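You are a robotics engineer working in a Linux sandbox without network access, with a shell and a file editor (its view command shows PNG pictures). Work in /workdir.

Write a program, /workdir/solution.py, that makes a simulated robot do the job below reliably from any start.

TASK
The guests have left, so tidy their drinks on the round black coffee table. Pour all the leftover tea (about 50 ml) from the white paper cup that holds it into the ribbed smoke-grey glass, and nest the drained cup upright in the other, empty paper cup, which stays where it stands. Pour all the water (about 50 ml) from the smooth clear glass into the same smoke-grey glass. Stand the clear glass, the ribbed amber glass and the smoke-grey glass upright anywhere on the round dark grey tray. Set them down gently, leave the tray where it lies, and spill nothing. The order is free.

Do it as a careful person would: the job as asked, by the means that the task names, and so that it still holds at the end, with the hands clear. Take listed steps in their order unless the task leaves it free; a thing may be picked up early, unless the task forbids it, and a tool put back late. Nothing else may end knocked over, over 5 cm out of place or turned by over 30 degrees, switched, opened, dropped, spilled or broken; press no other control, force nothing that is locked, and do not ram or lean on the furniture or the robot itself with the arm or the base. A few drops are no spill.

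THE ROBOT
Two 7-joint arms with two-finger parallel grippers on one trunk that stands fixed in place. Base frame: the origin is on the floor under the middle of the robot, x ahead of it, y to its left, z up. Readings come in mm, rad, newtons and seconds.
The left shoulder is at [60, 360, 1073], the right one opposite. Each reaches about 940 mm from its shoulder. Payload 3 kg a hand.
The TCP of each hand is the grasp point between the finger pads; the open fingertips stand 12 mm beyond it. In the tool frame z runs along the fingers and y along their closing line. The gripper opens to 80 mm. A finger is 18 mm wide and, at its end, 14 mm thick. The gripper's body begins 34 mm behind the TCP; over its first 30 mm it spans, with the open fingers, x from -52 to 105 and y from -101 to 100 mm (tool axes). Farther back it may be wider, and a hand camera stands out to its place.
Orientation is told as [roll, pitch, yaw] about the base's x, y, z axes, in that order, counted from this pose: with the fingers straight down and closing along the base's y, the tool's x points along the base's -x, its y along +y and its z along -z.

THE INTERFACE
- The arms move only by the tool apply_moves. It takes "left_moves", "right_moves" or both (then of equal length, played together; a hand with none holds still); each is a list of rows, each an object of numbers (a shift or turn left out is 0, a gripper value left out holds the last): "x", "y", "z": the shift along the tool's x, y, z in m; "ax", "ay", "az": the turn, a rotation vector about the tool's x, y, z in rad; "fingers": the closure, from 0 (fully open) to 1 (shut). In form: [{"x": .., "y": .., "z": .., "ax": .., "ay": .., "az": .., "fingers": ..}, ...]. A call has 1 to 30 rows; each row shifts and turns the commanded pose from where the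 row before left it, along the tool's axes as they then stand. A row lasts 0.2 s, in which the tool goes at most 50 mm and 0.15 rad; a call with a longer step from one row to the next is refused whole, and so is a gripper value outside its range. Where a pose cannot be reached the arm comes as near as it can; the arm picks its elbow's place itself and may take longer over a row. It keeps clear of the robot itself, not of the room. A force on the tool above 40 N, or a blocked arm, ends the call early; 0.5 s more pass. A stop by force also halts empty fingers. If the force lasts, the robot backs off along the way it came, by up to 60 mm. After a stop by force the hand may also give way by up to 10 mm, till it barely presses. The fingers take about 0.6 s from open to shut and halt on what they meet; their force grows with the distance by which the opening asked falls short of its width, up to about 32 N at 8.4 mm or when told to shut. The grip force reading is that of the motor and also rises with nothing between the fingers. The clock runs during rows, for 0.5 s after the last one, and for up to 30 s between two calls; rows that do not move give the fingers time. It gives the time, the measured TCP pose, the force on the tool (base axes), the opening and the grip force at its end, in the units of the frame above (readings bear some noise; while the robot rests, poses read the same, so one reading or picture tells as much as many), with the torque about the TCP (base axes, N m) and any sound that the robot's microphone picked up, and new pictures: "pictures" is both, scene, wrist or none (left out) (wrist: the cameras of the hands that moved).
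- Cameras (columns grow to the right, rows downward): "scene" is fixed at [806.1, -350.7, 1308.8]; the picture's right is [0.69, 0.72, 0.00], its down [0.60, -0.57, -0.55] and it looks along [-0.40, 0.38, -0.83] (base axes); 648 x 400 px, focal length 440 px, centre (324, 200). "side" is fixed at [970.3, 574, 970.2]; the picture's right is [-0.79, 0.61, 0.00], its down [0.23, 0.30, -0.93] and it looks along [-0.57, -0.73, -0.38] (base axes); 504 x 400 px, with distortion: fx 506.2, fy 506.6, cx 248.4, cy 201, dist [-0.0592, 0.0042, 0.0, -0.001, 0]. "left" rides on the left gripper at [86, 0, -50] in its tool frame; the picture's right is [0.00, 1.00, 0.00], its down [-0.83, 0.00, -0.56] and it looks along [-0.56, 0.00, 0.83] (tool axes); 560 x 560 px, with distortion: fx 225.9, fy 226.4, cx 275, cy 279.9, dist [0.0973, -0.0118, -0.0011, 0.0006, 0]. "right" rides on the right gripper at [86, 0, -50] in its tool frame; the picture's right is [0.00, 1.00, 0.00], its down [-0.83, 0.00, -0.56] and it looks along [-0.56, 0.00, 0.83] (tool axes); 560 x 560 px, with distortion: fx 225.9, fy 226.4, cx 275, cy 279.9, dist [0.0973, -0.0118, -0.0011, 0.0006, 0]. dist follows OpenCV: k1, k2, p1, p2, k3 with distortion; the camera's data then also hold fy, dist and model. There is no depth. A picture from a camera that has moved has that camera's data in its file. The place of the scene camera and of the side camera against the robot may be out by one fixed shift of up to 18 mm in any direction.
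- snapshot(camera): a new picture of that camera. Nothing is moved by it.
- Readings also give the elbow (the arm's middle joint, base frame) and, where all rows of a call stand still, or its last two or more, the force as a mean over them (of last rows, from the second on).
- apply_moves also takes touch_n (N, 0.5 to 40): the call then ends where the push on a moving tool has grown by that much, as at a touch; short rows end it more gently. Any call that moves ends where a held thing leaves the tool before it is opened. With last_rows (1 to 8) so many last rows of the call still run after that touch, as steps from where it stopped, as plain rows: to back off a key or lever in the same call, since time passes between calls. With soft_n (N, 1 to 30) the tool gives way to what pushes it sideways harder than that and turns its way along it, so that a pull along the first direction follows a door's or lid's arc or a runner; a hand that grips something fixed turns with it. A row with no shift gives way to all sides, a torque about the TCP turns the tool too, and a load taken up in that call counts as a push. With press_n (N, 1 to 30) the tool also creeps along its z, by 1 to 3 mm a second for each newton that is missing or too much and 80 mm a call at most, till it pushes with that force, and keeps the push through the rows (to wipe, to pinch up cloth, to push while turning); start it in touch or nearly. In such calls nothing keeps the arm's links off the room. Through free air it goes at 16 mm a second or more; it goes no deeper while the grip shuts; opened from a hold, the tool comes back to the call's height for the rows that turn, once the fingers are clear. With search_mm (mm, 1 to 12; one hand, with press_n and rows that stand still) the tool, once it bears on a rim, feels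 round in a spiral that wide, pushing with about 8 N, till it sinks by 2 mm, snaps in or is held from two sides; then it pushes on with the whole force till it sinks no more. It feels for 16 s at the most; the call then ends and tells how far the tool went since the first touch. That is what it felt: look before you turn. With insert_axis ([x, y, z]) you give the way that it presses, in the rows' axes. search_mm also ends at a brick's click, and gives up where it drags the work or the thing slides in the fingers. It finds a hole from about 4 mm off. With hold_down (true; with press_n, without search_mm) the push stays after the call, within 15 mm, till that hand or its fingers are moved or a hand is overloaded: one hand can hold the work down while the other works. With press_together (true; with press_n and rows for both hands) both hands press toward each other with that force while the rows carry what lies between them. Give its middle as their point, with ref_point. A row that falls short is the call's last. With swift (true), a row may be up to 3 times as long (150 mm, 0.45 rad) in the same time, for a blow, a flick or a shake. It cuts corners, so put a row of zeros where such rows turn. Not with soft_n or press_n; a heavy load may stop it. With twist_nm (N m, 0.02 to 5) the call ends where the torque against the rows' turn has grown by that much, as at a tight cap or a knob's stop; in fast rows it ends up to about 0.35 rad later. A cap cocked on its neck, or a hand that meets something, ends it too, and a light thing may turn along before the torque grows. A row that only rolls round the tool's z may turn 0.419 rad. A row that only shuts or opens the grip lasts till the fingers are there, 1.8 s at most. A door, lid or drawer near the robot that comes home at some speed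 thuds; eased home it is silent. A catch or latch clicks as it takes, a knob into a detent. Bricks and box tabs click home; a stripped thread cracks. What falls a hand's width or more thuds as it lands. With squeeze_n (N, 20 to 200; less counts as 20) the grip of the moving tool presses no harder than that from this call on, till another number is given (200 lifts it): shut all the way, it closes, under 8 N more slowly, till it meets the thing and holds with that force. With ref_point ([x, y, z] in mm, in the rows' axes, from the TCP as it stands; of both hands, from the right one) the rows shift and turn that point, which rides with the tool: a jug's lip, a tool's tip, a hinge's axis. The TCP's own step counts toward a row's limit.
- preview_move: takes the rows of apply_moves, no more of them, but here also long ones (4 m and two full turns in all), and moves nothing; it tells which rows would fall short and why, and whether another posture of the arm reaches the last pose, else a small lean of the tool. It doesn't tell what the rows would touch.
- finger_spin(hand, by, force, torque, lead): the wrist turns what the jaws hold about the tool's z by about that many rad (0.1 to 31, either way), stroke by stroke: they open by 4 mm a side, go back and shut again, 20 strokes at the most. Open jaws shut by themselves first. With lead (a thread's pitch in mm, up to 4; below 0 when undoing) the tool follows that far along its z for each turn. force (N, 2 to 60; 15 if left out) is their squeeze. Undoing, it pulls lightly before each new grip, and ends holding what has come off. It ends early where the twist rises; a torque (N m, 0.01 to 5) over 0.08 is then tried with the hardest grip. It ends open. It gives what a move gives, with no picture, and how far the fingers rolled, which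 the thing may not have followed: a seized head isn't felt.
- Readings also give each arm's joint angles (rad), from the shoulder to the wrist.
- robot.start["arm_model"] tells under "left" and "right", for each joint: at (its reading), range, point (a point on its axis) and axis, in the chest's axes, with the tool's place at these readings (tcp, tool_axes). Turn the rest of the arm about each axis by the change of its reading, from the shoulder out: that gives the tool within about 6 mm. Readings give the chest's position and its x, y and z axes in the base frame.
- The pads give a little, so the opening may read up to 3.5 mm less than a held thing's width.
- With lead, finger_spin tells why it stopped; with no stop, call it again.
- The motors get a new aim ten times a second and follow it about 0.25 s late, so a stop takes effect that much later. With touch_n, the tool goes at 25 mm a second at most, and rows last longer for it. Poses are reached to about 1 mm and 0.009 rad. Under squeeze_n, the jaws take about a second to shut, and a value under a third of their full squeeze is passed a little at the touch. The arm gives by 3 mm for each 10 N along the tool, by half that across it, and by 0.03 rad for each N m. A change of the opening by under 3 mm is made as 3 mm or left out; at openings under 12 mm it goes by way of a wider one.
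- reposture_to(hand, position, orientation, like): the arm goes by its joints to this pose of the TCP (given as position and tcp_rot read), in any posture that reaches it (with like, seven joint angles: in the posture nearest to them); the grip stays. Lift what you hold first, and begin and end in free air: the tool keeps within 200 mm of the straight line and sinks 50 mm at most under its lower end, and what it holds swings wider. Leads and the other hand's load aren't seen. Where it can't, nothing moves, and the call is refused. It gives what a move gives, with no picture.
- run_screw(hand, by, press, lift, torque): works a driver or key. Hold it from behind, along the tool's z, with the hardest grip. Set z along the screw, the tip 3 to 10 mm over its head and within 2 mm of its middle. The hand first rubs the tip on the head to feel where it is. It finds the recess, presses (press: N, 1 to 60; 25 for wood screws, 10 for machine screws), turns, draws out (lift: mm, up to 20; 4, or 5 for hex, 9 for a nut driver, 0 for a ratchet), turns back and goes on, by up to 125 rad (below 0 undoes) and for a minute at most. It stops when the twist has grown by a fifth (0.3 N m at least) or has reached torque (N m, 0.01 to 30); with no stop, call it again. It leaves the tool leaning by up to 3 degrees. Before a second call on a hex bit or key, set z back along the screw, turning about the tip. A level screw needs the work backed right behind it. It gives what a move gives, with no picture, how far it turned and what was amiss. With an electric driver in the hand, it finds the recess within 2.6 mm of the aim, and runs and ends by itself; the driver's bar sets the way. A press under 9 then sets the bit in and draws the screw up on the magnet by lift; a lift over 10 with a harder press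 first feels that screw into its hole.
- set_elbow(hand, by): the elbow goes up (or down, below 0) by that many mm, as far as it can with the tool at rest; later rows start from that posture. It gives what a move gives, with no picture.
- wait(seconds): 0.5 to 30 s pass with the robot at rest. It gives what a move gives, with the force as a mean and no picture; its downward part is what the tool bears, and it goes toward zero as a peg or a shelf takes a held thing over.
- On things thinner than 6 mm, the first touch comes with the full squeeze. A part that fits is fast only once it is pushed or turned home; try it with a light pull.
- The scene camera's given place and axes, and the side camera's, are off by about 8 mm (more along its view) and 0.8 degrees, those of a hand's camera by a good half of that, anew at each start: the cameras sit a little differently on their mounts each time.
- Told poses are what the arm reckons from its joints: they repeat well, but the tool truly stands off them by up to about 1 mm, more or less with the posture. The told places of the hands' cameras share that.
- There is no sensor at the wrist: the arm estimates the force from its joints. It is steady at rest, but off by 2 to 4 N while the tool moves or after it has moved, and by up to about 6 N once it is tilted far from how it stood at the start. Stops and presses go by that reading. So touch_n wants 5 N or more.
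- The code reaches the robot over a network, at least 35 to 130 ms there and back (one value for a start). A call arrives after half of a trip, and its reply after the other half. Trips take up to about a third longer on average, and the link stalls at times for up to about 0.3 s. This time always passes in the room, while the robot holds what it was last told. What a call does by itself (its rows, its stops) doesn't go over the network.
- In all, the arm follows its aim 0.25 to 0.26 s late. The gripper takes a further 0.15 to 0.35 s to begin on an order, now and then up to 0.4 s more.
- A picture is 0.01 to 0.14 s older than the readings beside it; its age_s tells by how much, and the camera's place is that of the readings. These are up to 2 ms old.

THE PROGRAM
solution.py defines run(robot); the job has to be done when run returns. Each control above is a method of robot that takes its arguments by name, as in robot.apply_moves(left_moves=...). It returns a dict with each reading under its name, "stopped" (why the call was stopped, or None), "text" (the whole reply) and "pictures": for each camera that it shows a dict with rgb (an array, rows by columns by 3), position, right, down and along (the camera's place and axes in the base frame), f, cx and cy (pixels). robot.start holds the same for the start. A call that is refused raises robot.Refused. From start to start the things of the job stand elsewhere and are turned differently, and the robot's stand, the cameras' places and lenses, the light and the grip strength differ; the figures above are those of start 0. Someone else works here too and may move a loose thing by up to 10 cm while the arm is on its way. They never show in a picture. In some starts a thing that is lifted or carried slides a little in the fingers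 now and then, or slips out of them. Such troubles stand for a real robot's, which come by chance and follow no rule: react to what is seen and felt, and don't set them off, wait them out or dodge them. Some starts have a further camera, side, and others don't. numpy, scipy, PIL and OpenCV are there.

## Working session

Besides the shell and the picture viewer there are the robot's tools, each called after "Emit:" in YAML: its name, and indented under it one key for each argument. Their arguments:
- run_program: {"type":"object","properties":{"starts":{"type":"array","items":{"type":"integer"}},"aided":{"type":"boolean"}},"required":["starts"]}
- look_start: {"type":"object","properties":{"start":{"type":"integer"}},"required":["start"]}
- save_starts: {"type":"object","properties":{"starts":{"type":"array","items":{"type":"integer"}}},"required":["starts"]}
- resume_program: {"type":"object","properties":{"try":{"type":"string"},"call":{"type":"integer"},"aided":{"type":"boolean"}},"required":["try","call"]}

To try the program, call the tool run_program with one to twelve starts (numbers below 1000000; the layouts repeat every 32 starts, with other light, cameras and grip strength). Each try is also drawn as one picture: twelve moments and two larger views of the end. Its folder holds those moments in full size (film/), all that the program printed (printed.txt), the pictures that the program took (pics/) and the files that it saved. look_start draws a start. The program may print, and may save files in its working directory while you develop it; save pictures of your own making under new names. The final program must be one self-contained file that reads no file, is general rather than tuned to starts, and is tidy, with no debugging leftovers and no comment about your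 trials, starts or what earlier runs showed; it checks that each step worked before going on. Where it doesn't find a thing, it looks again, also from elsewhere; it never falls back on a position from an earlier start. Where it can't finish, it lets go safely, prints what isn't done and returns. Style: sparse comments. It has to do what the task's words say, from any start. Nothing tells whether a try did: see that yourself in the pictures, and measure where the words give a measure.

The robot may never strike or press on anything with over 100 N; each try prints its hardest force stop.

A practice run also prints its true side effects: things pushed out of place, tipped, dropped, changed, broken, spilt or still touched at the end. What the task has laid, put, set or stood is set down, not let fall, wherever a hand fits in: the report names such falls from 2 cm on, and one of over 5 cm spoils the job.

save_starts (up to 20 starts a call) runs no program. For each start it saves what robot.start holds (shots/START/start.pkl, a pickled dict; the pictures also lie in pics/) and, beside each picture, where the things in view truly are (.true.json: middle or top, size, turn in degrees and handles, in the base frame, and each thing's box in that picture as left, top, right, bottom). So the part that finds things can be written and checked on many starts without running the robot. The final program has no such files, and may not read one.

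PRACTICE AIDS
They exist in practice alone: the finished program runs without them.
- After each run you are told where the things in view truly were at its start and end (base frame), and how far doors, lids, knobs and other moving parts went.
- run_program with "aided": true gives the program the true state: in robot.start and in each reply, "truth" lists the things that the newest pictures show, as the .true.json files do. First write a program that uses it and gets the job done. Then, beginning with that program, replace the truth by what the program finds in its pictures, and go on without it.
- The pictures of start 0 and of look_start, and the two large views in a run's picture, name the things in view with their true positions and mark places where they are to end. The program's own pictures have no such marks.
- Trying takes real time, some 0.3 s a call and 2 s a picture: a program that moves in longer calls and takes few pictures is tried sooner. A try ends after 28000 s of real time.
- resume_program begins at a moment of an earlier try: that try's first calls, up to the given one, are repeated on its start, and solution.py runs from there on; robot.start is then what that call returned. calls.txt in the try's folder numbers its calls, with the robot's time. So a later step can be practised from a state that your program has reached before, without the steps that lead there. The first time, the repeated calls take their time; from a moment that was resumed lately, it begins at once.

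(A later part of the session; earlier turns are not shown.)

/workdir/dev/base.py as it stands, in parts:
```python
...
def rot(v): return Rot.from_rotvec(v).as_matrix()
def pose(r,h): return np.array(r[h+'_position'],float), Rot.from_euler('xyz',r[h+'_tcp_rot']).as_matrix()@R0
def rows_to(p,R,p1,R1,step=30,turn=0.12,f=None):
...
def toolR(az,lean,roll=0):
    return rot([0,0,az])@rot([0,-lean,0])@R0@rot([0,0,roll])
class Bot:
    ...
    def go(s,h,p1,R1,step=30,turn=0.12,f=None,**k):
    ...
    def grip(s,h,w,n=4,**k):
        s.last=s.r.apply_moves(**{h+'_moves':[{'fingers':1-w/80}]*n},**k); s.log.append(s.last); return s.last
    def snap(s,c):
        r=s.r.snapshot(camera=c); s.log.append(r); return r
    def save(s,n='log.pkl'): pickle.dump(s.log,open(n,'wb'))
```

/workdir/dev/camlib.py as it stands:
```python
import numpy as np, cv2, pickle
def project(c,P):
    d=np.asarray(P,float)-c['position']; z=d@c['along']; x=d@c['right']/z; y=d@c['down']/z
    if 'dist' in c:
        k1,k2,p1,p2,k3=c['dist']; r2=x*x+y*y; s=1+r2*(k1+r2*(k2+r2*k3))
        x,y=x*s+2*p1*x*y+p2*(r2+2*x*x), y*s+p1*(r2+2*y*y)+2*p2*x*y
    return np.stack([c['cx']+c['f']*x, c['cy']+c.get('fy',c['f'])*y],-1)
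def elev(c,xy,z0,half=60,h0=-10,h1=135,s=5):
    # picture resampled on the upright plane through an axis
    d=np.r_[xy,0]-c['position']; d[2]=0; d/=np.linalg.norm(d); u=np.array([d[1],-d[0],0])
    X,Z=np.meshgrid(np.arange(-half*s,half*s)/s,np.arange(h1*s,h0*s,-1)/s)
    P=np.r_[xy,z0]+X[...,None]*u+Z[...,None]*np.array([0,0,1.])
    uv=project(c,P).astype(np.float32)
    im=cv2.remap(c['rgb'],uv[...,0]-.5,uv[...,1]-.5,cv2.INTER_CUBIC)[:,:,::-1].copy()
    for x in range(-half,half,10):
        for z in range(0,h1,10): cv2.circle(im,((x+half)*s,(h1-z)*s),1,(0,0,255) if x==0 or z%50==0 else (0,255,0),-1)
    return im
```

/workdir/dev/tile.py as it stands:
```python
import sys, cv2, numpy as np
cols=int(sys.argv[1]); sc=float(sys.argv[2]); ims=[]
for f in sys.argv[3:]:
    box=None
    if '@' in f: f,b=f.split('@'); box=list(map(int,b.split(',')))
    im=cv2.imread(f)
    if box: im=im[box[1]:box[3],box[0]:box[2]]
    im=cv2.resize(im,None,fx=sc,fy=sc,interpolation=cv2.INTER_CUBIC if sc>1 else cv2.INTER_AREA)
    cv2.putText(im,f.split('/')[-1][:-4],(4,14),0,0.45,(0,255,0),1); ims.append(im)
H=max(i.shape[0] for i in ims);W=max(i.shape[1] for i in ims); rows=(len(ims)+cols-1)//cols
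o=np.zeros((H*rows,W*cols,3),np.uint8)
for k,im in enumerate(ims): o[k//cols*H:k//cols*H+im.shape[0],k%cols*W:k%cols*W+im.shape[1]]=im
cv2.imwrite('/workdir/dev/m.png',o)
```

```bash
cd /workdir; R=$(ls -d runs/* | tail -1); echo $R; cut -c1-250 $R/printed.txt; ls $R/pics | grep png | tr '\n' ' '
```

```text
runs/004_start0
at 7.1 [623.9, 144.6, 530.0] [-0.005, 0.005, -0.494] F [2.4, -1.9, 1.7] [0.17, 0.32, -0.02] w 35.9 0.0 None []
       [('smoke', [604.0, 106.0, 486.0], 0)]
shut 8.6 [624.3, 144.6, 529.7] [-0.001, 0.005, -0.494] F [-0.3, -0.3, 0.8] [0.01, -0.01, -0.1] w 3.8 31.9 None []
       [('smoke', [603.0, 106.0, 487.0], 2)]
shut 10.0 [624.3, 144.5, 529.7] [-0.001, 0.005, -0.494] F [-0.2, -0.4, 0.9] [0.02, -0.03, -0.1] w 3.8 32.4 None []
       [('smoke', [603.0, 106.0, 487.0], 2)]
lifted 13.1 [625.2, 144.9, 572.3] [-0.005, -0.003, -0.503] F [-1.0, -1.4, -2.6] [0.23, -0.21, -0.1] w 3.8 32.4 None []
       [('smoke', [603.0, 106.0, 529.0], 2)]
over 17.5 [540.9, -11.4, 545.9] [-0.003, -0.002, -0.501] F [1.3, -2.0, -0.9] [0.1, 0.19, 0.05] w 3.8 32.3 None []
       [('smoke', [519.0, -50.0, 503.0], 2)]
STOPPED stopped in row 8 (left hand): the force on the tool changed by as much as was asked; the commanded pose now lies on the row's line, as far along as the tool got
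down 19.9 [541.5, -11.3, 534.0] [-0.002, 0.0, -0.501] F [1.2, -1.1, -2.9] [0.39, 0.1, 0.02] w 3.8 32.5 stopped in row 8 (left hand): the force on the tool changed by as much as was asked; the commanded pose now lies on the row's line, as far along as
       [('smoke', [519.0, -50.0, 491.0], 2)]
open 21.7 [541.5, -11.4, 534.1] [-0.002, 0.0, -0.501] F [1.7, -2.4, -0.2] [0.4, 0.24, 0.01] w 29.6 0.1 None []
       [('smoke', [519.0, -52.0, 490.0], 0)]
away 23.3 [540.4, -11.4, 607.4] [0.002, 0.003, -0.501] F [0.4, -1.6, -1.4] [-0.05, 0.04, 0.03] w 29.6 0.1 None []
       [('smoke', [519.0, -52.0, 490.0], 0)]
at 29.2 [502.9, 143.5, 495.5] [-0.002, -0.524, -1.296] F [1.2, -1.8, 2.4] [0.34, 0.27, -0.06] w 78.5 0.0 None []
       [('paper', [503.0, 144.0, 464.0], 0), ('paper', [416.0, 99.0, 464.0], 0)]
grip 70 31.1 [502.8, 143.5, 495.5] [-0.004, -0.524, -1.296] F [1.1, -1.8, 2.2] [0.34, 0.26, -0.05] w 69.5 0.1 None []
       [('paper', [503.0, 144.0, 464.0], 0), ('paper', [416.0, 99.0, 464.0], 0)]
grip 66 32.5 [502.8, 143.5, 495.5] [-0.004, -0.524, -1.296] F [1.0, -1.7, 2.2] [0.32, 0.25, -0.05] w 65.5 0.1 None []
       [('paper', [502.0, 144.0, 464.0], 0), ('paper', [416.0, 99.0, 464.0], 0)]
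grip 63 33.8 [502.8, 143.6, 495.5] [-0.002, -0.524, -1.296] F [0.0, -1.7, 2.7] [0.23, 0.2, -0.05] w 62.8 0.4 stopped in row 4 (left hand): the held thing left the tool; the commanded pose is now the measured one []
       [('paper', [502.0, 144.0, 464.0], 0), ('paper', [416.0, 99.0, 464.0], 0)]
grip 60 35.4 [502.7, 143.6, 495.5] [-0.004, -0.524, -1.296] F [-0.3, -1.6, 1.4] [0.25, 0.11, 0.01] w 60.3 0.9 None []
       [('paper', [502.0, 144.0, 464.0], 0), ('paper', [416.0, 99.0, 464.0], 0)]
lift 38.3 [502.7, 143.9, 595.1] [-0.002, -0.524, -1.296] F [0.7, -1.6, -0.7] [0.05, 0.05, -0.08] w 60.3 1.3 None []
       [('paper', [502.0, 144.0, 564.0], 0), ('paper', [416.0, 99.0, 464.0], 0)]
above 43.0 [559.7, -25.5, 626.3] [0.002, -0.522, -2.602] F [2.1, -0.4, 0.7] [0.1, -0.04, -0.1] w 60.3 0.5 None []
       [('paper', [560.0, -25.0, 595.0], 0), ('paper', [416.0, 99.0, 464.0], 0)]
STOP stopped in row 11 (left hand): the held thing left the tool; the commanded pose is now the measured one
50 45.6 [558.0, -28.1, 603.4] [-0.002, 0.209, -2.607] F [1.7, 0.9, 2.0] [-0.12, 0.2, -0.08] w 59.8 0.0 stopped in row 11 (left hand): the held thing left the tool; the commanded pose is now the measured one []
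       [('paper', [597.0, 3.0, 501.0], 115), ('paper', [416.0, 99.0, 464.0], 0)]
60 50.0 [553.0, -30.4, 599.8] [-0.002, 0.522, -2.601] F [1.3, -0.4, -2.1] [-0.04, 0.21, -0.02] w 59.8 0.1 None []
       [('paper', [587.0, -8.0, 476.0], 76), ('paper', [416.0, 99.0, 464.0], 0)]
70 53.5 [548.3, -32.3, 603.6] [0.009, 0.698, -2.594] F [3.7, 0.8, 0.2] [-0.06, 0.39, 0.05] w 59.8 0.0 None []
       [('paper', [587.0, -8.0, 476.0], 76), ('paper', [416.0, 99.0, 464.0], 0)]
80 57.0 [544.8, -35.5, 605.4] [-0.005, 0.872, -2.602] F [4.7, 0.7, 0.9] [-0.1, 0.33, 0.32] w 59.8 0.1 None []
       [('paper', [587.0, -8.0, 476.0], 76), ('paper', [416.0, 99.0, 464.0], 0)]
90 60.5 [539.6, -38.4, 608.7] [-0.003, 1.051, -2.606] F [3.8, 0.2, 1.1] [-0.26, 0.18, 0.23] w 59.8 0.1 None []
       [('paper', [587.0, -8.0, 476.0], 76), ('paper', [416.0, 99.0, 464.0], 0)]
100 64.0 [534.4, -40.6, 608.5] [0.008, 1.217, -2.594] F [3.0, -0.3, 0.6] [-0.16, 0.31, 0.2] w 59.8 0.0 None []
       [('paper', [587.0, -8.0, 476.0], 76), ('paper', [416.0, 99.0, 464.0], 0)]
time: 64.0
left_position: [534.4, -40.6, 608.5]
left_tcp_rot: [0.008, 1.217, -2.594]
left_contact_force: [3.0, -0.3, 0.6]
left_mean force: [3.05, -0.34, 0.64]
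left_ft_torque: [-0.16, 0.31, 0.2]
left_gripper_width: 59.8
left_grasp_force: 0.0
left_joint angles: [0.871, 1.309, 0.12, 1.438, -1.592, 1.302, -0.421]
left_elbow: [263.1, 104.1, 1075.9]
right_position: [421.1, -420.1, 850.2]
right_tcp_rot: [0.0, 0.0, 0.0]
right_contact_force: [-0.6, -0.5, -1.0]
right_mean force: [-0.48, -0.54, -0.97]
right_ft_torque: [-0.11, -0.05, 0.11]
right_gripper_width: 80.0
right_grasp_force: 0.1
right_joint angles: [0.216, -0.037, -0.391, 2.834, -0.042, 0.34, -0.134]
right_elbow: [130.0, -377.1, 1392.0]
left joints allow a turn about the tool's z of: [3.142, -2.443]
chest position: [-0.0, 0.1, 1073.0]
chest axes: [[1.0, 0.0, 0.0], [0.0, 1.0, 0.0], [0.0, 0.0, 1.0]]
back 69.8 [561.1, -25.3, 627.4] [0.003, -0.52, -2.602] F [0.5, -2.3, -1.6] [0.04, 0.04, -0.18] w 59.8 0.0 None []
       [('paper', [587.0, -8.0, 476.0], 76), ('paper', [416.0, 99.0, 464.0], 0)]
over 74.5 [414.9, 98.8, 593.2] [0.0, -0.522, -1.3] F [-0.2, -2.1, 2.3] [0.26, 0.21, 0.06] w 59.8 0.0 None []
       [('paper', [587.0, -8.0, 476.0], 76), ('paper', [416.0, 99.0, 464.0], 0)]
in 76.5 [416.9, 99.1, 538.6] [0.002, -0.522, -1.3] F [2.4, -1.7, 0.3] [0.1, 0.27, -0.24] w 59.8 0.1 None []
       [('paper', [587.0, -8.0, 476.0], 76), ('paper', [416.0, 99.0, 464.0], 0)]
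STOPPED stopped in row 12 (left hand): the force on the tool changed by as much as was asked; the commanded pose now lies on the row's line, as far along as the tool got
touch 79.6 [416.2, 98.9, 518.5] [0.002, -0.522, -1.299] F [0.0, -2.2, 0.6] [0.11, 0.13, -0.01] w 59.8 0.0 stopped in row 12 (left hand): the force on the tool changed by as much as was asked; the commanded pose now lies on the row's line, as far alon
       [('paper', [587.0, -8.0, 476.0], 76), ('paper', [416.0, 99.0, 464.0], 0)]
open 81.4 [416.2, 98.9, 518.6] [0.002, -0.522, -1.3] F [0.1, -2.3, 0.6] [0.1, 0.14, -0.03] w 77.7 0.0 None []
       [('paper', [587.0, -8.0, 476.0], 76), ('paper', [416.0, 99.0, 464.0], 0)]
away 83.5 [416.2, 99.0, 622.4] [0.002, -0.522, -1.299] F [0.4, -2.1, -1.0] [0.1, 0.08, -0.02] w 77.7 0.1 None []
       [('paper', [587.0, -8.0, 476.0], 76), ('paper', [416.0, 99.0, 464.0], 0)]
000_left.png 000_right.png 000_scene.png 000_side.png 004_left.png 006_left.png 009_left.png 014_left.png 015_left.png 015_scene.png 017_left.png 018_left.png 025_left.png 026_side.png 027_left.png 030_left.png 030_scene.png 032_left.png 032_scene.png 034_left.png 034_scene.png 036_left.png 036_scene.png 038_left.png 038_scene.png 040_left.png 040_scene.png 041_left.png 041_scene.png 042_left.png 042_scene.png 044_left.png 044_scene.png 046_left.png 046_scene.png 
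```

```bash
cd /workdir; P=runs/004_start0/pics; python3 dev/tile.py 3 1 $P/009_left.png $P/017_left.png $P/018_left.png $P/025_left.png $P/027_left.png $P/030_scene.png@100,0,648,400
```

```text
(no output)
```

View /workdir/dev/m.png

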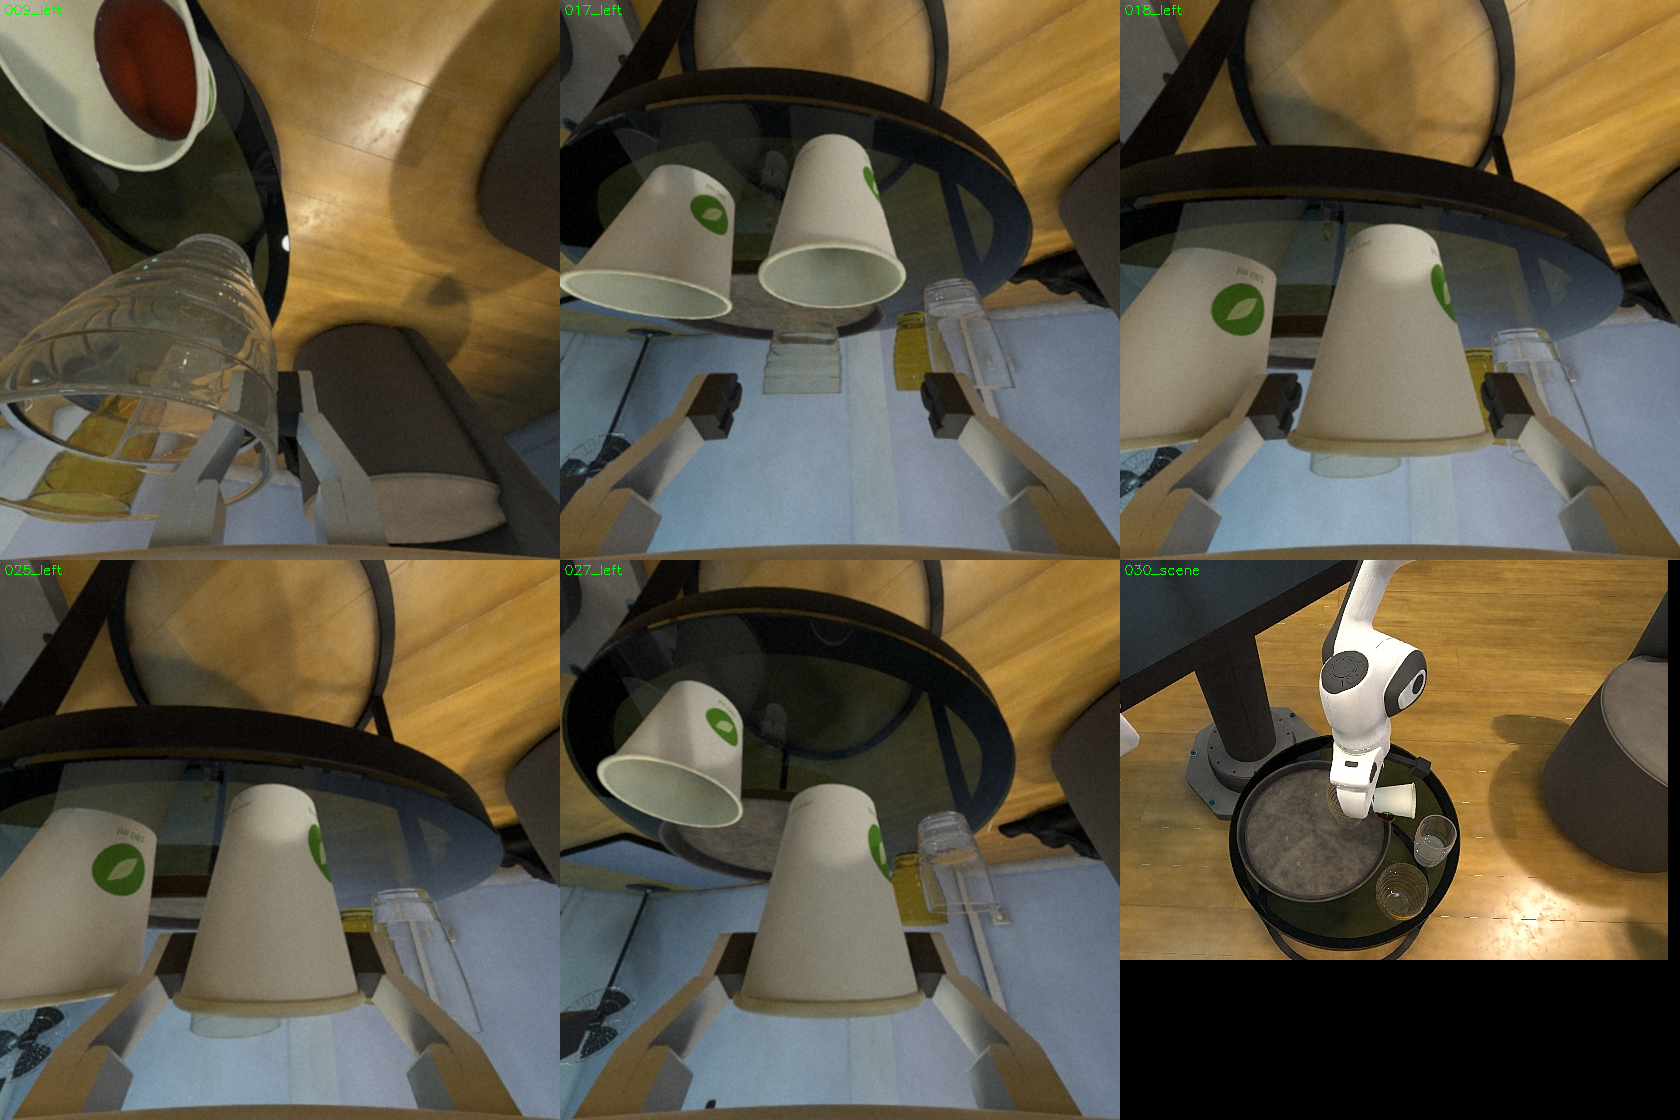

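```bash
cd /workdir; sed -n 14,26p runs/004_start0/calls.txt; cat > dev/e3.py <<'E'
def run(robot):
    b=Bot(robot); h='left'; g=np.radians(30); Z=np.array([0,0,1.])
    def rep(tag,names=None):
        r=b.last; print(tag,r['time'],r[h+'_position'],'w',r[h+'_gripper_width'],r[h+'_grasp_force'],(r['stopped'] or '')[:70],[(t['name'][5:10],t['centre'],t['size'],t['tilt']) for t in r['truth'] if names and names in t['name']][:1])
    t=time.time()
    for w in (60,56,53,50,47,44,41):
        b.grip(h,w,4,pictures='wrist' if w in (53,47,41) else 'none'); rep('grip %d'%w,'cup'); print(time.time()-t)
    b.grip(h,78,4,pictures='both'); rep('open','cup')
    b.go(h,pose(b.last,h)[0]+60*Z,pose(b.last,h)[1],pictures='wrist')
E
cat dev/base.py dev/e3.py > solution.py
```

```text
14 27.2 s apply_moves
15 29.2 s apply_moves
16 31.1 s apply_moves
17 32.5 s apply_moves
18 33.8 s apply_moves
19 35.4 s apply_moves
20 35.5 s snapshot
21 35.7 s snapshot
22 38.3 s apply_moves
23 43.0 s apply_moves
24 45.6 s apply_moves
25 48.4 s apply_moves
26 50.0 s apply_moves
```

Emit:
resume_program:
  try: "runs/004_start0"
  call: 15
  aided: true

```text
start 0: the program ran to its end; ended at 44 s after 9 calls; force stops 0; side effects: paper cup broken; picture: runs/005_start0/film.png
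truly, at the start (base frame, mm): used paper cup middle [503.0, 144.0, 464.0], turned 135.0 degrees; used smoked glass middle [604.0, 106.0, 486.0], turned -127.0 degrees; used paper cup middle [416.0, 99.0, 464.0], turned 135.0 degrees; used clear glass middle [695.0, 11.0, 484.0], turned 135.0 degrees; round tray middle [488.0, -125.0, 437.0], turned 135.0 degrees; used amber glass middle [724.0, -116.0, 486.0], turned 135.0 degrees
truly, at the end (base frame, mm): used paper cup middle [503.0, 144.0, 464.0], turned 135.0 degrees; used smoked glass middle [519.0, -52.0, 490.0], turned -128.0 degrees; used paper cup middle [416.0, 99.0, 464.0], turned 135.0 degrees; used clear glass middle [695.0, 11.0, 484.0], turned 135.0 degrees; round tray middle [488.0, -125.0, 437.0], turned 135.0 degrees; used amber glass middle [724.0, -116.0, 486.0], turned 135.0 degrees; round coffee table middle [528.0, -72.0, 212.0], turned 135.0 degrees
grip 60 31.1 [502.4, 143.4, 495.6] w 60.1 1.7 stopped in row 4 (left hand): the held thing left the tool; the comman [('paper', [502.0, 144.0, 464.0], [66.0, 65.0, 78.0], 0)]
3.1447649002075195
grip 56 32.8 [502.4, 143.4, 495.6] w 56.9 2.8  [('paper', [502.0, 144.0, 464.0], [66.0, 65.0, 78.0], 0)]
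6.1466193199157715
grip 53 34.4 [502.3, 143.4, 495.7] w 54.4 4.8  [('paper', [502.0, 144.0, 464.0], [66.0, 65.0, 78.0], 1)]
10.022254228591919
grip 50 36.0 [502.3, 143.4, 495.8] w 51.4 6.9  [('paper', [502.0, 144.0, 464.0], [66.0, 65.0, 78.0], 1)]
12.91433072090149
grip 47 37.9 [502.2, 143.4, 495.9] w 48.9 7.4  [('paper', [502.0, 144.0, 464.0], [66.0, 65.0, 78.0], 1)]
16.969841957092285
grip 44 39.7 [502.1, 143.4, 496.0] w 46.0 9.6  [('paper', [503.0, 144.0, 464.0], [66.0, 65.0, 78.0], 1)]
20.197509288787842
grip 41 41.5 [502.2, 143.5, 496.0] w 43.0 10.6  [('paper', [503.0, 144.0, 464.0], [66.0, 65.0, 78.0], 1)]
24.733019828796387
open 43.4 [502.3, 143.5, 495.0] w 78.1 0.1  [('paper', [503.0, 144.0, 464.0], [66.0, 65.0, 78.0], 0)]
```

```bash
cd /workdir; R=$(ls -d runs/* | tail -1); echo $R; ls $R/pics | grep png | tr '\n' ' '
```

```text
runs/005_start0
020_left.png 024_left.png 027_left.png 030_left.png 031_left.png 031_scene.png 032_left.png 
```

```bash
cd /workdir; P=runs/005_start0/pics; B=@100,180,460,520; python3 dev/tile.py 5 1 $P/024_left.png$B $P/027_left.png$B $P/030_left.png$B $P/031_left.png$B $P/032_left.png@100,60,460,400; cat runs/005_start0/printed.txt | tail -3 | cut -c1-300; ls runs/005_start0
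```

```text
grip 41 41.5 [502.2, 143.5, 496.0] w 43.0 10.6  [('paper', [503.0, 144.0, 464.0], [66.0, 65.0, 78.0], 1)]
24.733019828796387
open 43.4 [502.3, 143.5, 495.0] w 78.1 0.1  [('paper', [503.0, 144.0, 464.0], [66.0, 65.0, 78.0], 0)]
calls.txt
film
film.png
pics
printed.txt
solution.py
```

View /workdir/dev/m.png

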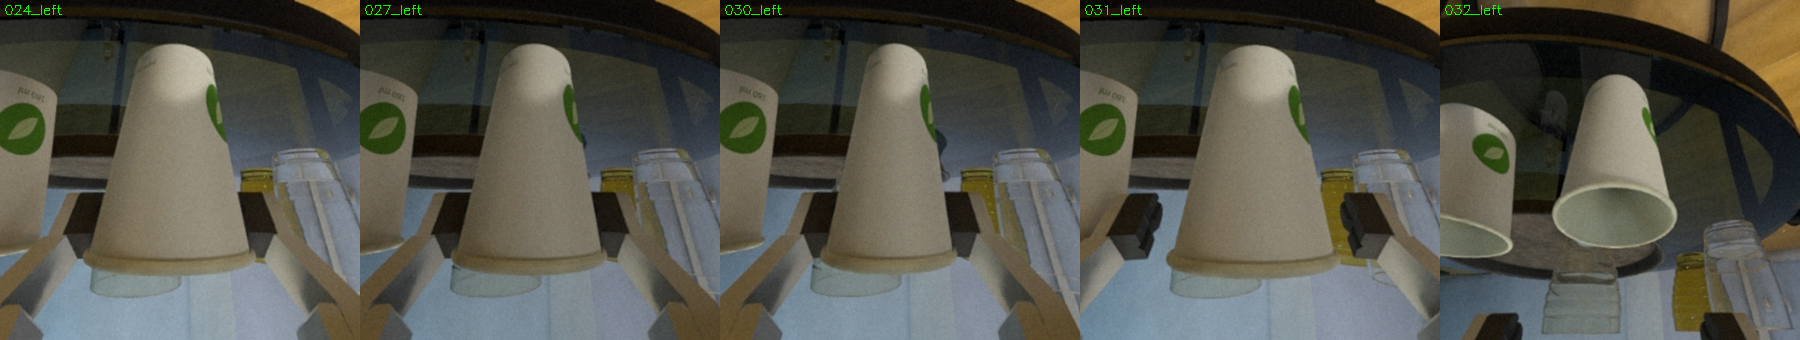

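```bash
cd /workdir; cat > dev/e4.py <<'E'
def run(robot):
    b=Bot(robot); h='left'; g=np.radians(30); Z=np.array([0,0,1.])
    def rep(tag,names=None):
        r=b.last; print(tag,r['time'],r[h+'_position'],'F',r[h+'_contact_force'],'w',r[h+'_gripper_width'],r[h+'_grasp_force'],(r['stopped'] or '')[20:70],[(t['centre'],t['tilt']) for t in r['truth'] if names and names in t['name']][:1],[k for k in r if k not in robot.start and 'mean' not in k and 'allow' not in k])
    def path(poses,step=25,turn=.1,**k):
        p,R=pose(b.last,h); rows=[]
        for p1,R1 in poses: rows+=rows_to(p,R,p1,R1,step,turn); p,R=p1,R1
        while rows:
            kk=dict(k)
            if len(rows)>30: kk.pop('pictures',None)
            b.last=robot.apply_moves(left_moves=rows[:30],**kk); rows=rows[30:]; b.log.append(b.last)
            if b.last['stopped']: print('STOP',b.last['stopped']); break
    def pour_pose(lip,psi,t,r,d):
        u=np.array([np.cos(psi),np.sin(psi),0]); T=rot(np.cross(Z,u)*t)
        return np.array(lip)+T@(-r*u+[0,0,-d]),T@toolR(psi,g)
    R=toolR(-1.3,g); p=np.array([503,144,503-8.])
    b.grip(h,53,4); rep('grip','cup')
    b.go(h,p+100*Z,R,step=15); rep('lift','cup')
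    psi=-2.6; u=np.array([np.cos(psi),np.sin(psi),0]); lip=np.array([519,-52,572])-15*u
    path([(np.array([503,144,660.]),toolR(-2,g)),pour_pose(lip+60*Z,psi,0,33,8)]); rep('above','cup')
    path([pour_pose(lip+30*Z,psi,np.radians(25),33,8),pour_pose(lip+5*Z,psi,np.radians(50),33,8)]); rep('50','cup')
    for t in (60,70,80,90,100):
        path([pour_pose(lip,psi,np.radians(a),33,8) for a in (t-5,t)],turn=.03,pictures='wrist'); rep(str(t),'cup')
    b.grip(h,53,5,pictures='both')
    path([pour_pose(lip,psi,np.radians(a),33,8) for a in (90,80,70,60)]+[pour_pose(lip+30*Z,psi,np.radians(25),33,8),pour_pose(lip+60*Z,psi,0,33,8)],turn=.14,pictures='both'); rep('back','cup')
    R=toolR(-1.3,g); p=np.array([416,99,503-8.+8])
    path([(p+150*Z,R),(p+35*Z,R)]); rep('in','cup')
    b.go(h,p,R,step=2,touch_n=5,pictures='wrist'); rep('touch','cup')
    b.grip(h,78,4); rep('open','cup')
    b.go(h,p+150*Z,R,step=25); rep('away','cup')
    R=toolR(-0.7,g); p=np.array([695,11,543-13.]); 
    path([(p+120*Z,R),(p+40*Z,R)]); b.grip(h,80,1)
    b.go(h,p,R,step=8,pictures='wrist'); rep('at','clear')
    b.grip(h,0,1); rep('shut','clear')
    b.go(h,p+120*Z,R,step=15,pictures='wrist'); rep('lift','clear')
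    path([pour_pose(lip+90*Z,psi,0,36,13)]); rep('above','clear')
    path([pour_pose(lip+60*Z,psi,np.radians(30),36,13),pour_pose(lip+15*Z,psi,np.radians(60),36,13)]); rep('60','clear')
    for t in (70,80,90,100,110):
        path([pour_pose(lip,psi,np.radians(a),36,13) for a in (t-5,t)],turn=.03,pictures='wrist'); rep(str(t),'clear')
    b.snap('side')
    path([pour_pose(lip,psi,np.radians(a),36,13) for a in (100,90,80,70)]+[pour_pose(lip+60*Z,psi,np.radians(30),36,13),pour_pose(lip+90*Z,psi,0,36,13)],turn=.14,pictures='both'); rep('back','clear')
    b.save()
E
cat dev/base.py dev/e4.py > solution.py
```

```text
(no output)
```

Emit:
resume_program:
  try: "runs/004_start0"
  call: 15
  aided: true

```text
start 0: the program ran to its end; ended at 97 s after 29 calls; force stops 0; side effects: glass clear is still touched; picture: runs/006_start0/film.png
truly, at the start (base frame, mm): used paper cup middle [503.0, 144.0, 464.0], turned 135.0 degrees; used smoked glass middle [604.0, 106.0, 486.0], turned -127.0 degrees; used paper cup middle [416.0, 99.0, 464.0], turned 135.0 degrees; used clear glass middle [695.0, 11.0, 484.0], turned 135.0 degrees; round tray middle [488.0, -125.0, 437.0], turned 135.0 degrees; used amber glass middle [724.0, -116.0, 486.0], turned 135.0 degrees
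truly, at the end (base frame, mm): used paper cup middle [414.0, 113.0, 492.0], turned 135.0 degrees; used smoked glass middle [502.0, -65.0, 495.0], turned -128.0 degrees; used paper cup middle [414.0, 113.0, 464.0], turned 136.0 degrees; used clear glass middle [558.0, -30.0, 604.0], turned 27.0 degrees; round tray middle [488.0, -125.0, 437.0], turned 135.0 degrees; used amber glass middle [724.0, -116.0, 486.0], turned 135.0 degrees; round coffee table middle [528.0, -72.0, 212.0], turned 135.0 degrees
F [1.4, -0.5, -1.1] w 54.2 4.8  [([503.0, 145.0, 563.0], 0)] []
above 36.9 [559.9, -27.1, 623.0] F [0.4, -1.8, 0.6] w 54.2 5.1  [([560.0, -27.0, 592.0], 1)] []
50 39.7 [554.9, -30.4, 597.6] F [1.7, 0.5, -1.2] w 54.0 5.2  [([575.0, -19.0, 580.0], 50)] []
60 41.5 [552.3, -32.1, 596.5] F [2.4, 1.8, -0.1] w 54.0 4.6  [([575.0, -19.0, 583.0], 60)] []
70 43.4 [548.7, -34.3, 600.4] F [1.5, 1.0, -0.2] w 54.0 4.5  [([572.0, -21.0, 592.0], 70)] []
80 45.2 [542.9, -37.4, 602.9] F [3.3, 0.4, -2.0] w 54.0 4.4  [([568.0, -23.0, 599.0], 80)] []
90 47.0 [539.0, -40.4, 604.6] F [2.5, 0.3, 2.3] w 54.0 4.6  [([564.0, -26.0, 606.0], 90)] []
100 48.9 [533.7, -43.8, 606.2] F [3.6, 2.0, 1.0] w 54.0 5.0  [([558.0, -29.0, 612.0], 100)] []
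back 54.6 [559.3, -26.8, 624.3] F [2.7, -0.5, 0.2] w 54.0 5.2  [([565.0, -24.0, 597.0], 9)] []
in 58.8 [416.5, 100.0, 538.1] F [0.6, -2.4, 2.2] w 54.2 4.8  [([414.0, 108.0, 511.0], 10)] []
STOPPED stopped in row 13 (left hand): the force on the tool changed by as much as was asked; the commanded pose now lies on the row's line, as far along as the tool got
touch 62.0 [417.8, 99.2, 519.0] F [1.1, -1.3, 2.6] w 54.0 4.5 eft hand): the force on the tool changed by as muc [([416.0, 105.0, 492.0], 7)] ['stopped in row 13 (left hand)']
open 63.9 [417.0, 99.6, 519.3] F [-0.1, -2.0, 0.0] w 77.9 0.0  [([414.0, 113.0, 489.0], 0)] []
away 65.7 [416.0, 98.5, 652.6] F [1.4, -2.5, -1.2] w 77.9 0.0  [([414.0, 113.0, 489.0], 0)] []
at 72.0 [695.8, 11.5, 529.8] F [1.2, -3.0, 1.8] w 77.9 0.1  [([695.0, 11.0, 484.0], 0)] []
shut 73.3 [695.5, 11.3, 529.8] F [2.4, -2.1, 1.3] w 72.2 31.9  [([695.0, 11.0, 484.0], 0)] []
lift 75.8 [695.1, 10.8, 650.3] F [0.9, -1.7, -1.6] w 72.2 32.6  [([695.0, 10.0, 605.0], 0)] []
above 80.4 [562.9, -26.1, 649.0] F [2.1, -1.0, -1.4] w 72.2 32.5  [([563.0, -26.0, 604.0], 1)] []
60 83.5 [557.1, -28.8, 611.4] F [3.1, -0.3, -2.5] w 72.2 32.3  [([590.0, -10.0, 587.0], 57)] []
70 85.5 [552.4, -31.5, 601.6] F [2.2, 0.9, -1.2] w 72.0 31.3  [([587.0, -12.0, 580.0], 60)] []
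80 87.3 [548.6, -34.7, 604.9] F [1.6, -0.2, 0.7] w 72.0 31.4  [([586.0, -13.0, 590.0], 69)] []
90 89.2 [542.1, -37.6, 608.6] F [3.1, 0.1, -2.6] w 72.0 31.5  [([581.0, -16.0, 601.0], 79)] []
100 91.0 [537.3, -41.0, 609.5] F [3.1, -0.6, -0.4] w 72.0 30.9  [([577.0, -18.0, 610.0], 89)] []
110 92.8 [532.0, -44.3, 610.2] F [3.1, 1.2, -1.3] w 72.0 31.2  [([570.0, -22.0, 619.0], 99)] []
back 97.0 [563.4, -26.0, 649.6] F [-1.0, -2.1, -3.3] w 72.0 30.9  [([558.0, -31.0, 604.0], 10)] []
```

```bash
cd /workdir; R=$(ls -d runs/* | tail -1); echo $R; head -8 $R/printed.txt; ls $R/pics | grep png | tr '\n' ' '
```

```text
runs/006_start0
grip 31.1 [502.4, 143.5, 495.8] F [1.2, -2.3, 3.4] w 54.2 5.2  [([502.0, 144.0, 464.0], 0)] []
lift 33.1 [503.5, 144.4, 594.8] F [1.4, -0.5, -1.1] w 54.2 4.8  [([503.0, 145.0, 563.0], 0)] []
above 36.9 [559.9, -27.1, 623.0] F [0.4, -1.8, 0.6] w 54.2 5.1  [([560.0, -27.0, 592.0], 1)] []
50 39.7 [554.9, -30.4, 597.6] F [1.7, 0.5, -1.2] w 54.0 5.2  [([575.0, -19.0, 580.0], 50)] []
60 41.5 [552.3, -32.1, 596.5] F [2.4, 1.8, -0.1] w 54.0 4.6  [([575.0, -19.0, 583.0], 60)] []
70 43.4 [548.7, -34.3, 600.4] F [1.5, 1.0, -0.2] w 54.0 4.5  [([572.0, -21.0, 592.0], 70)] []
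80 45.2 [542.9, -37.4, 602.9] F [3.3, 0.4, -2.0] w 54.0 4.4  [([568.0, -23.0, 599.0], 80)] []
90 47.0 [539.0, -40.4, 604.6] F [2.5, 0.3, 2.3] w 54.0 4.6  [([564.0, -26.0, 606.0], 90)] []
021_left.png 028_left.png 029_left.png 030_left.png 032_left.png 033_left.png 034_left.png 034_scene.png 035_left.png 035_scene.png 037_left.png 044_left.png 046_left.png 051_left.png 052_left.png 053_left.png 055_left.png 056_left.png 057_side.png 058_left.png 058_scene.png 
```

```bash
cd /workdir; P=runs/006_start0/pics; B=@130,200,430,560; python3 dev/tile.py 6 1 $P/028_left.png$B $P/029_left.png$B $P/030_left.png$B $P/032_left.png$B $P/033_left.png$B $P/037_left.png$B $P/044_left.png$B $P/046_left.png$B $P/052_left.png$B $P/055_left.png$B $P/056_left.png$B $P/057_side.png@100,40,400,400
```

```text
(no output)
```

View /workdir/dev/m.png

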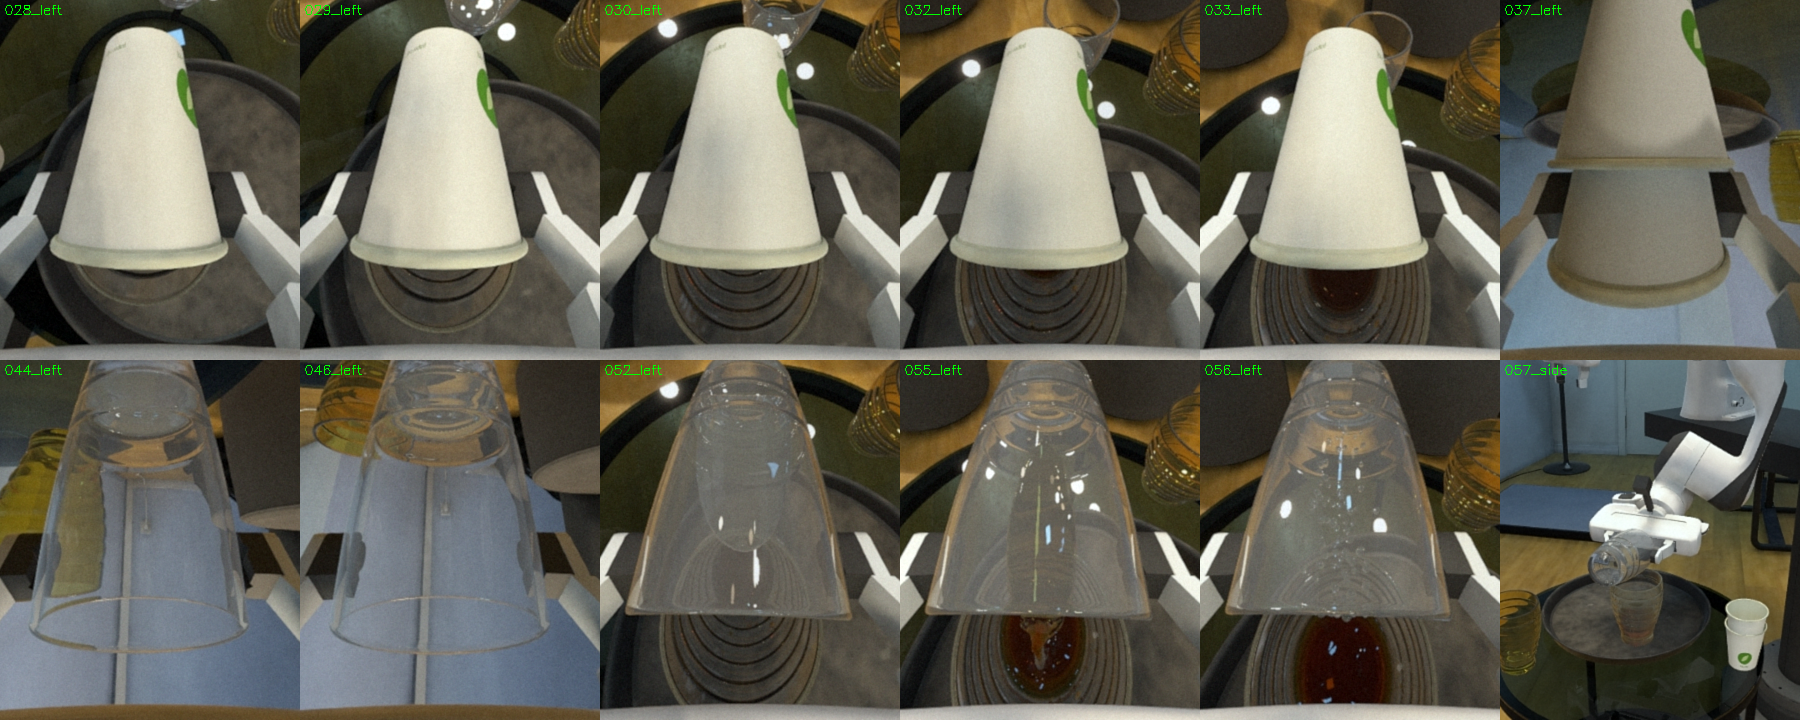

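```bash
cd /workdir; python3 - <<'E'
import sys; sys.path.insert(0,'dev')
from camlib import *
def top(c,z,x0=-300,x1=1400,y0=-800,y1=900,s=3):
    Y,X=np.meshgrid(np.arange(y1,y0,-s),np.arange(x1,x0,-s))
    P=np.stack([X,Y,X*0+z],-1); uv=project(c,P).astype(np.float32)
    uv[((P-c['position'])@c['along']<.45*np.linalg.norm(P-c['position'],axis=-1))]=-9
    im=cv2.remap(c['rgb'],uv[...,0]-.5,uv[...,1]-.5,cv2.INTER_LINEAR)[:,:,::-1].copy()
    for x in range(x0,x1,100):
        for y in range(y0,y1,100): cv2.circle(im,((y1-y)//s,(x1-x)//s),2 if x*y==0 else 1,(0,0,255) if x%500==0 or y%500==0 else (0,255,0),-1)
    return im
S=lambda i:pickle.load(open(f'shots/{i}/start.pkl','rb'))['pictures']
a=[top(S(1)['scene'],740),top(S(7)['scene'],740),top(S(15)['scene'],740)]
b=[top(S(0)['left'],450),top(S(0)['right'],450),top(S(25)['scene'],450,y0=-1250,y1=450)]
cv2.imwrite('dev/m.png',np.vstack([np.hstack(a),np.hstack(b)]))
E
```

```text
(no output)
```

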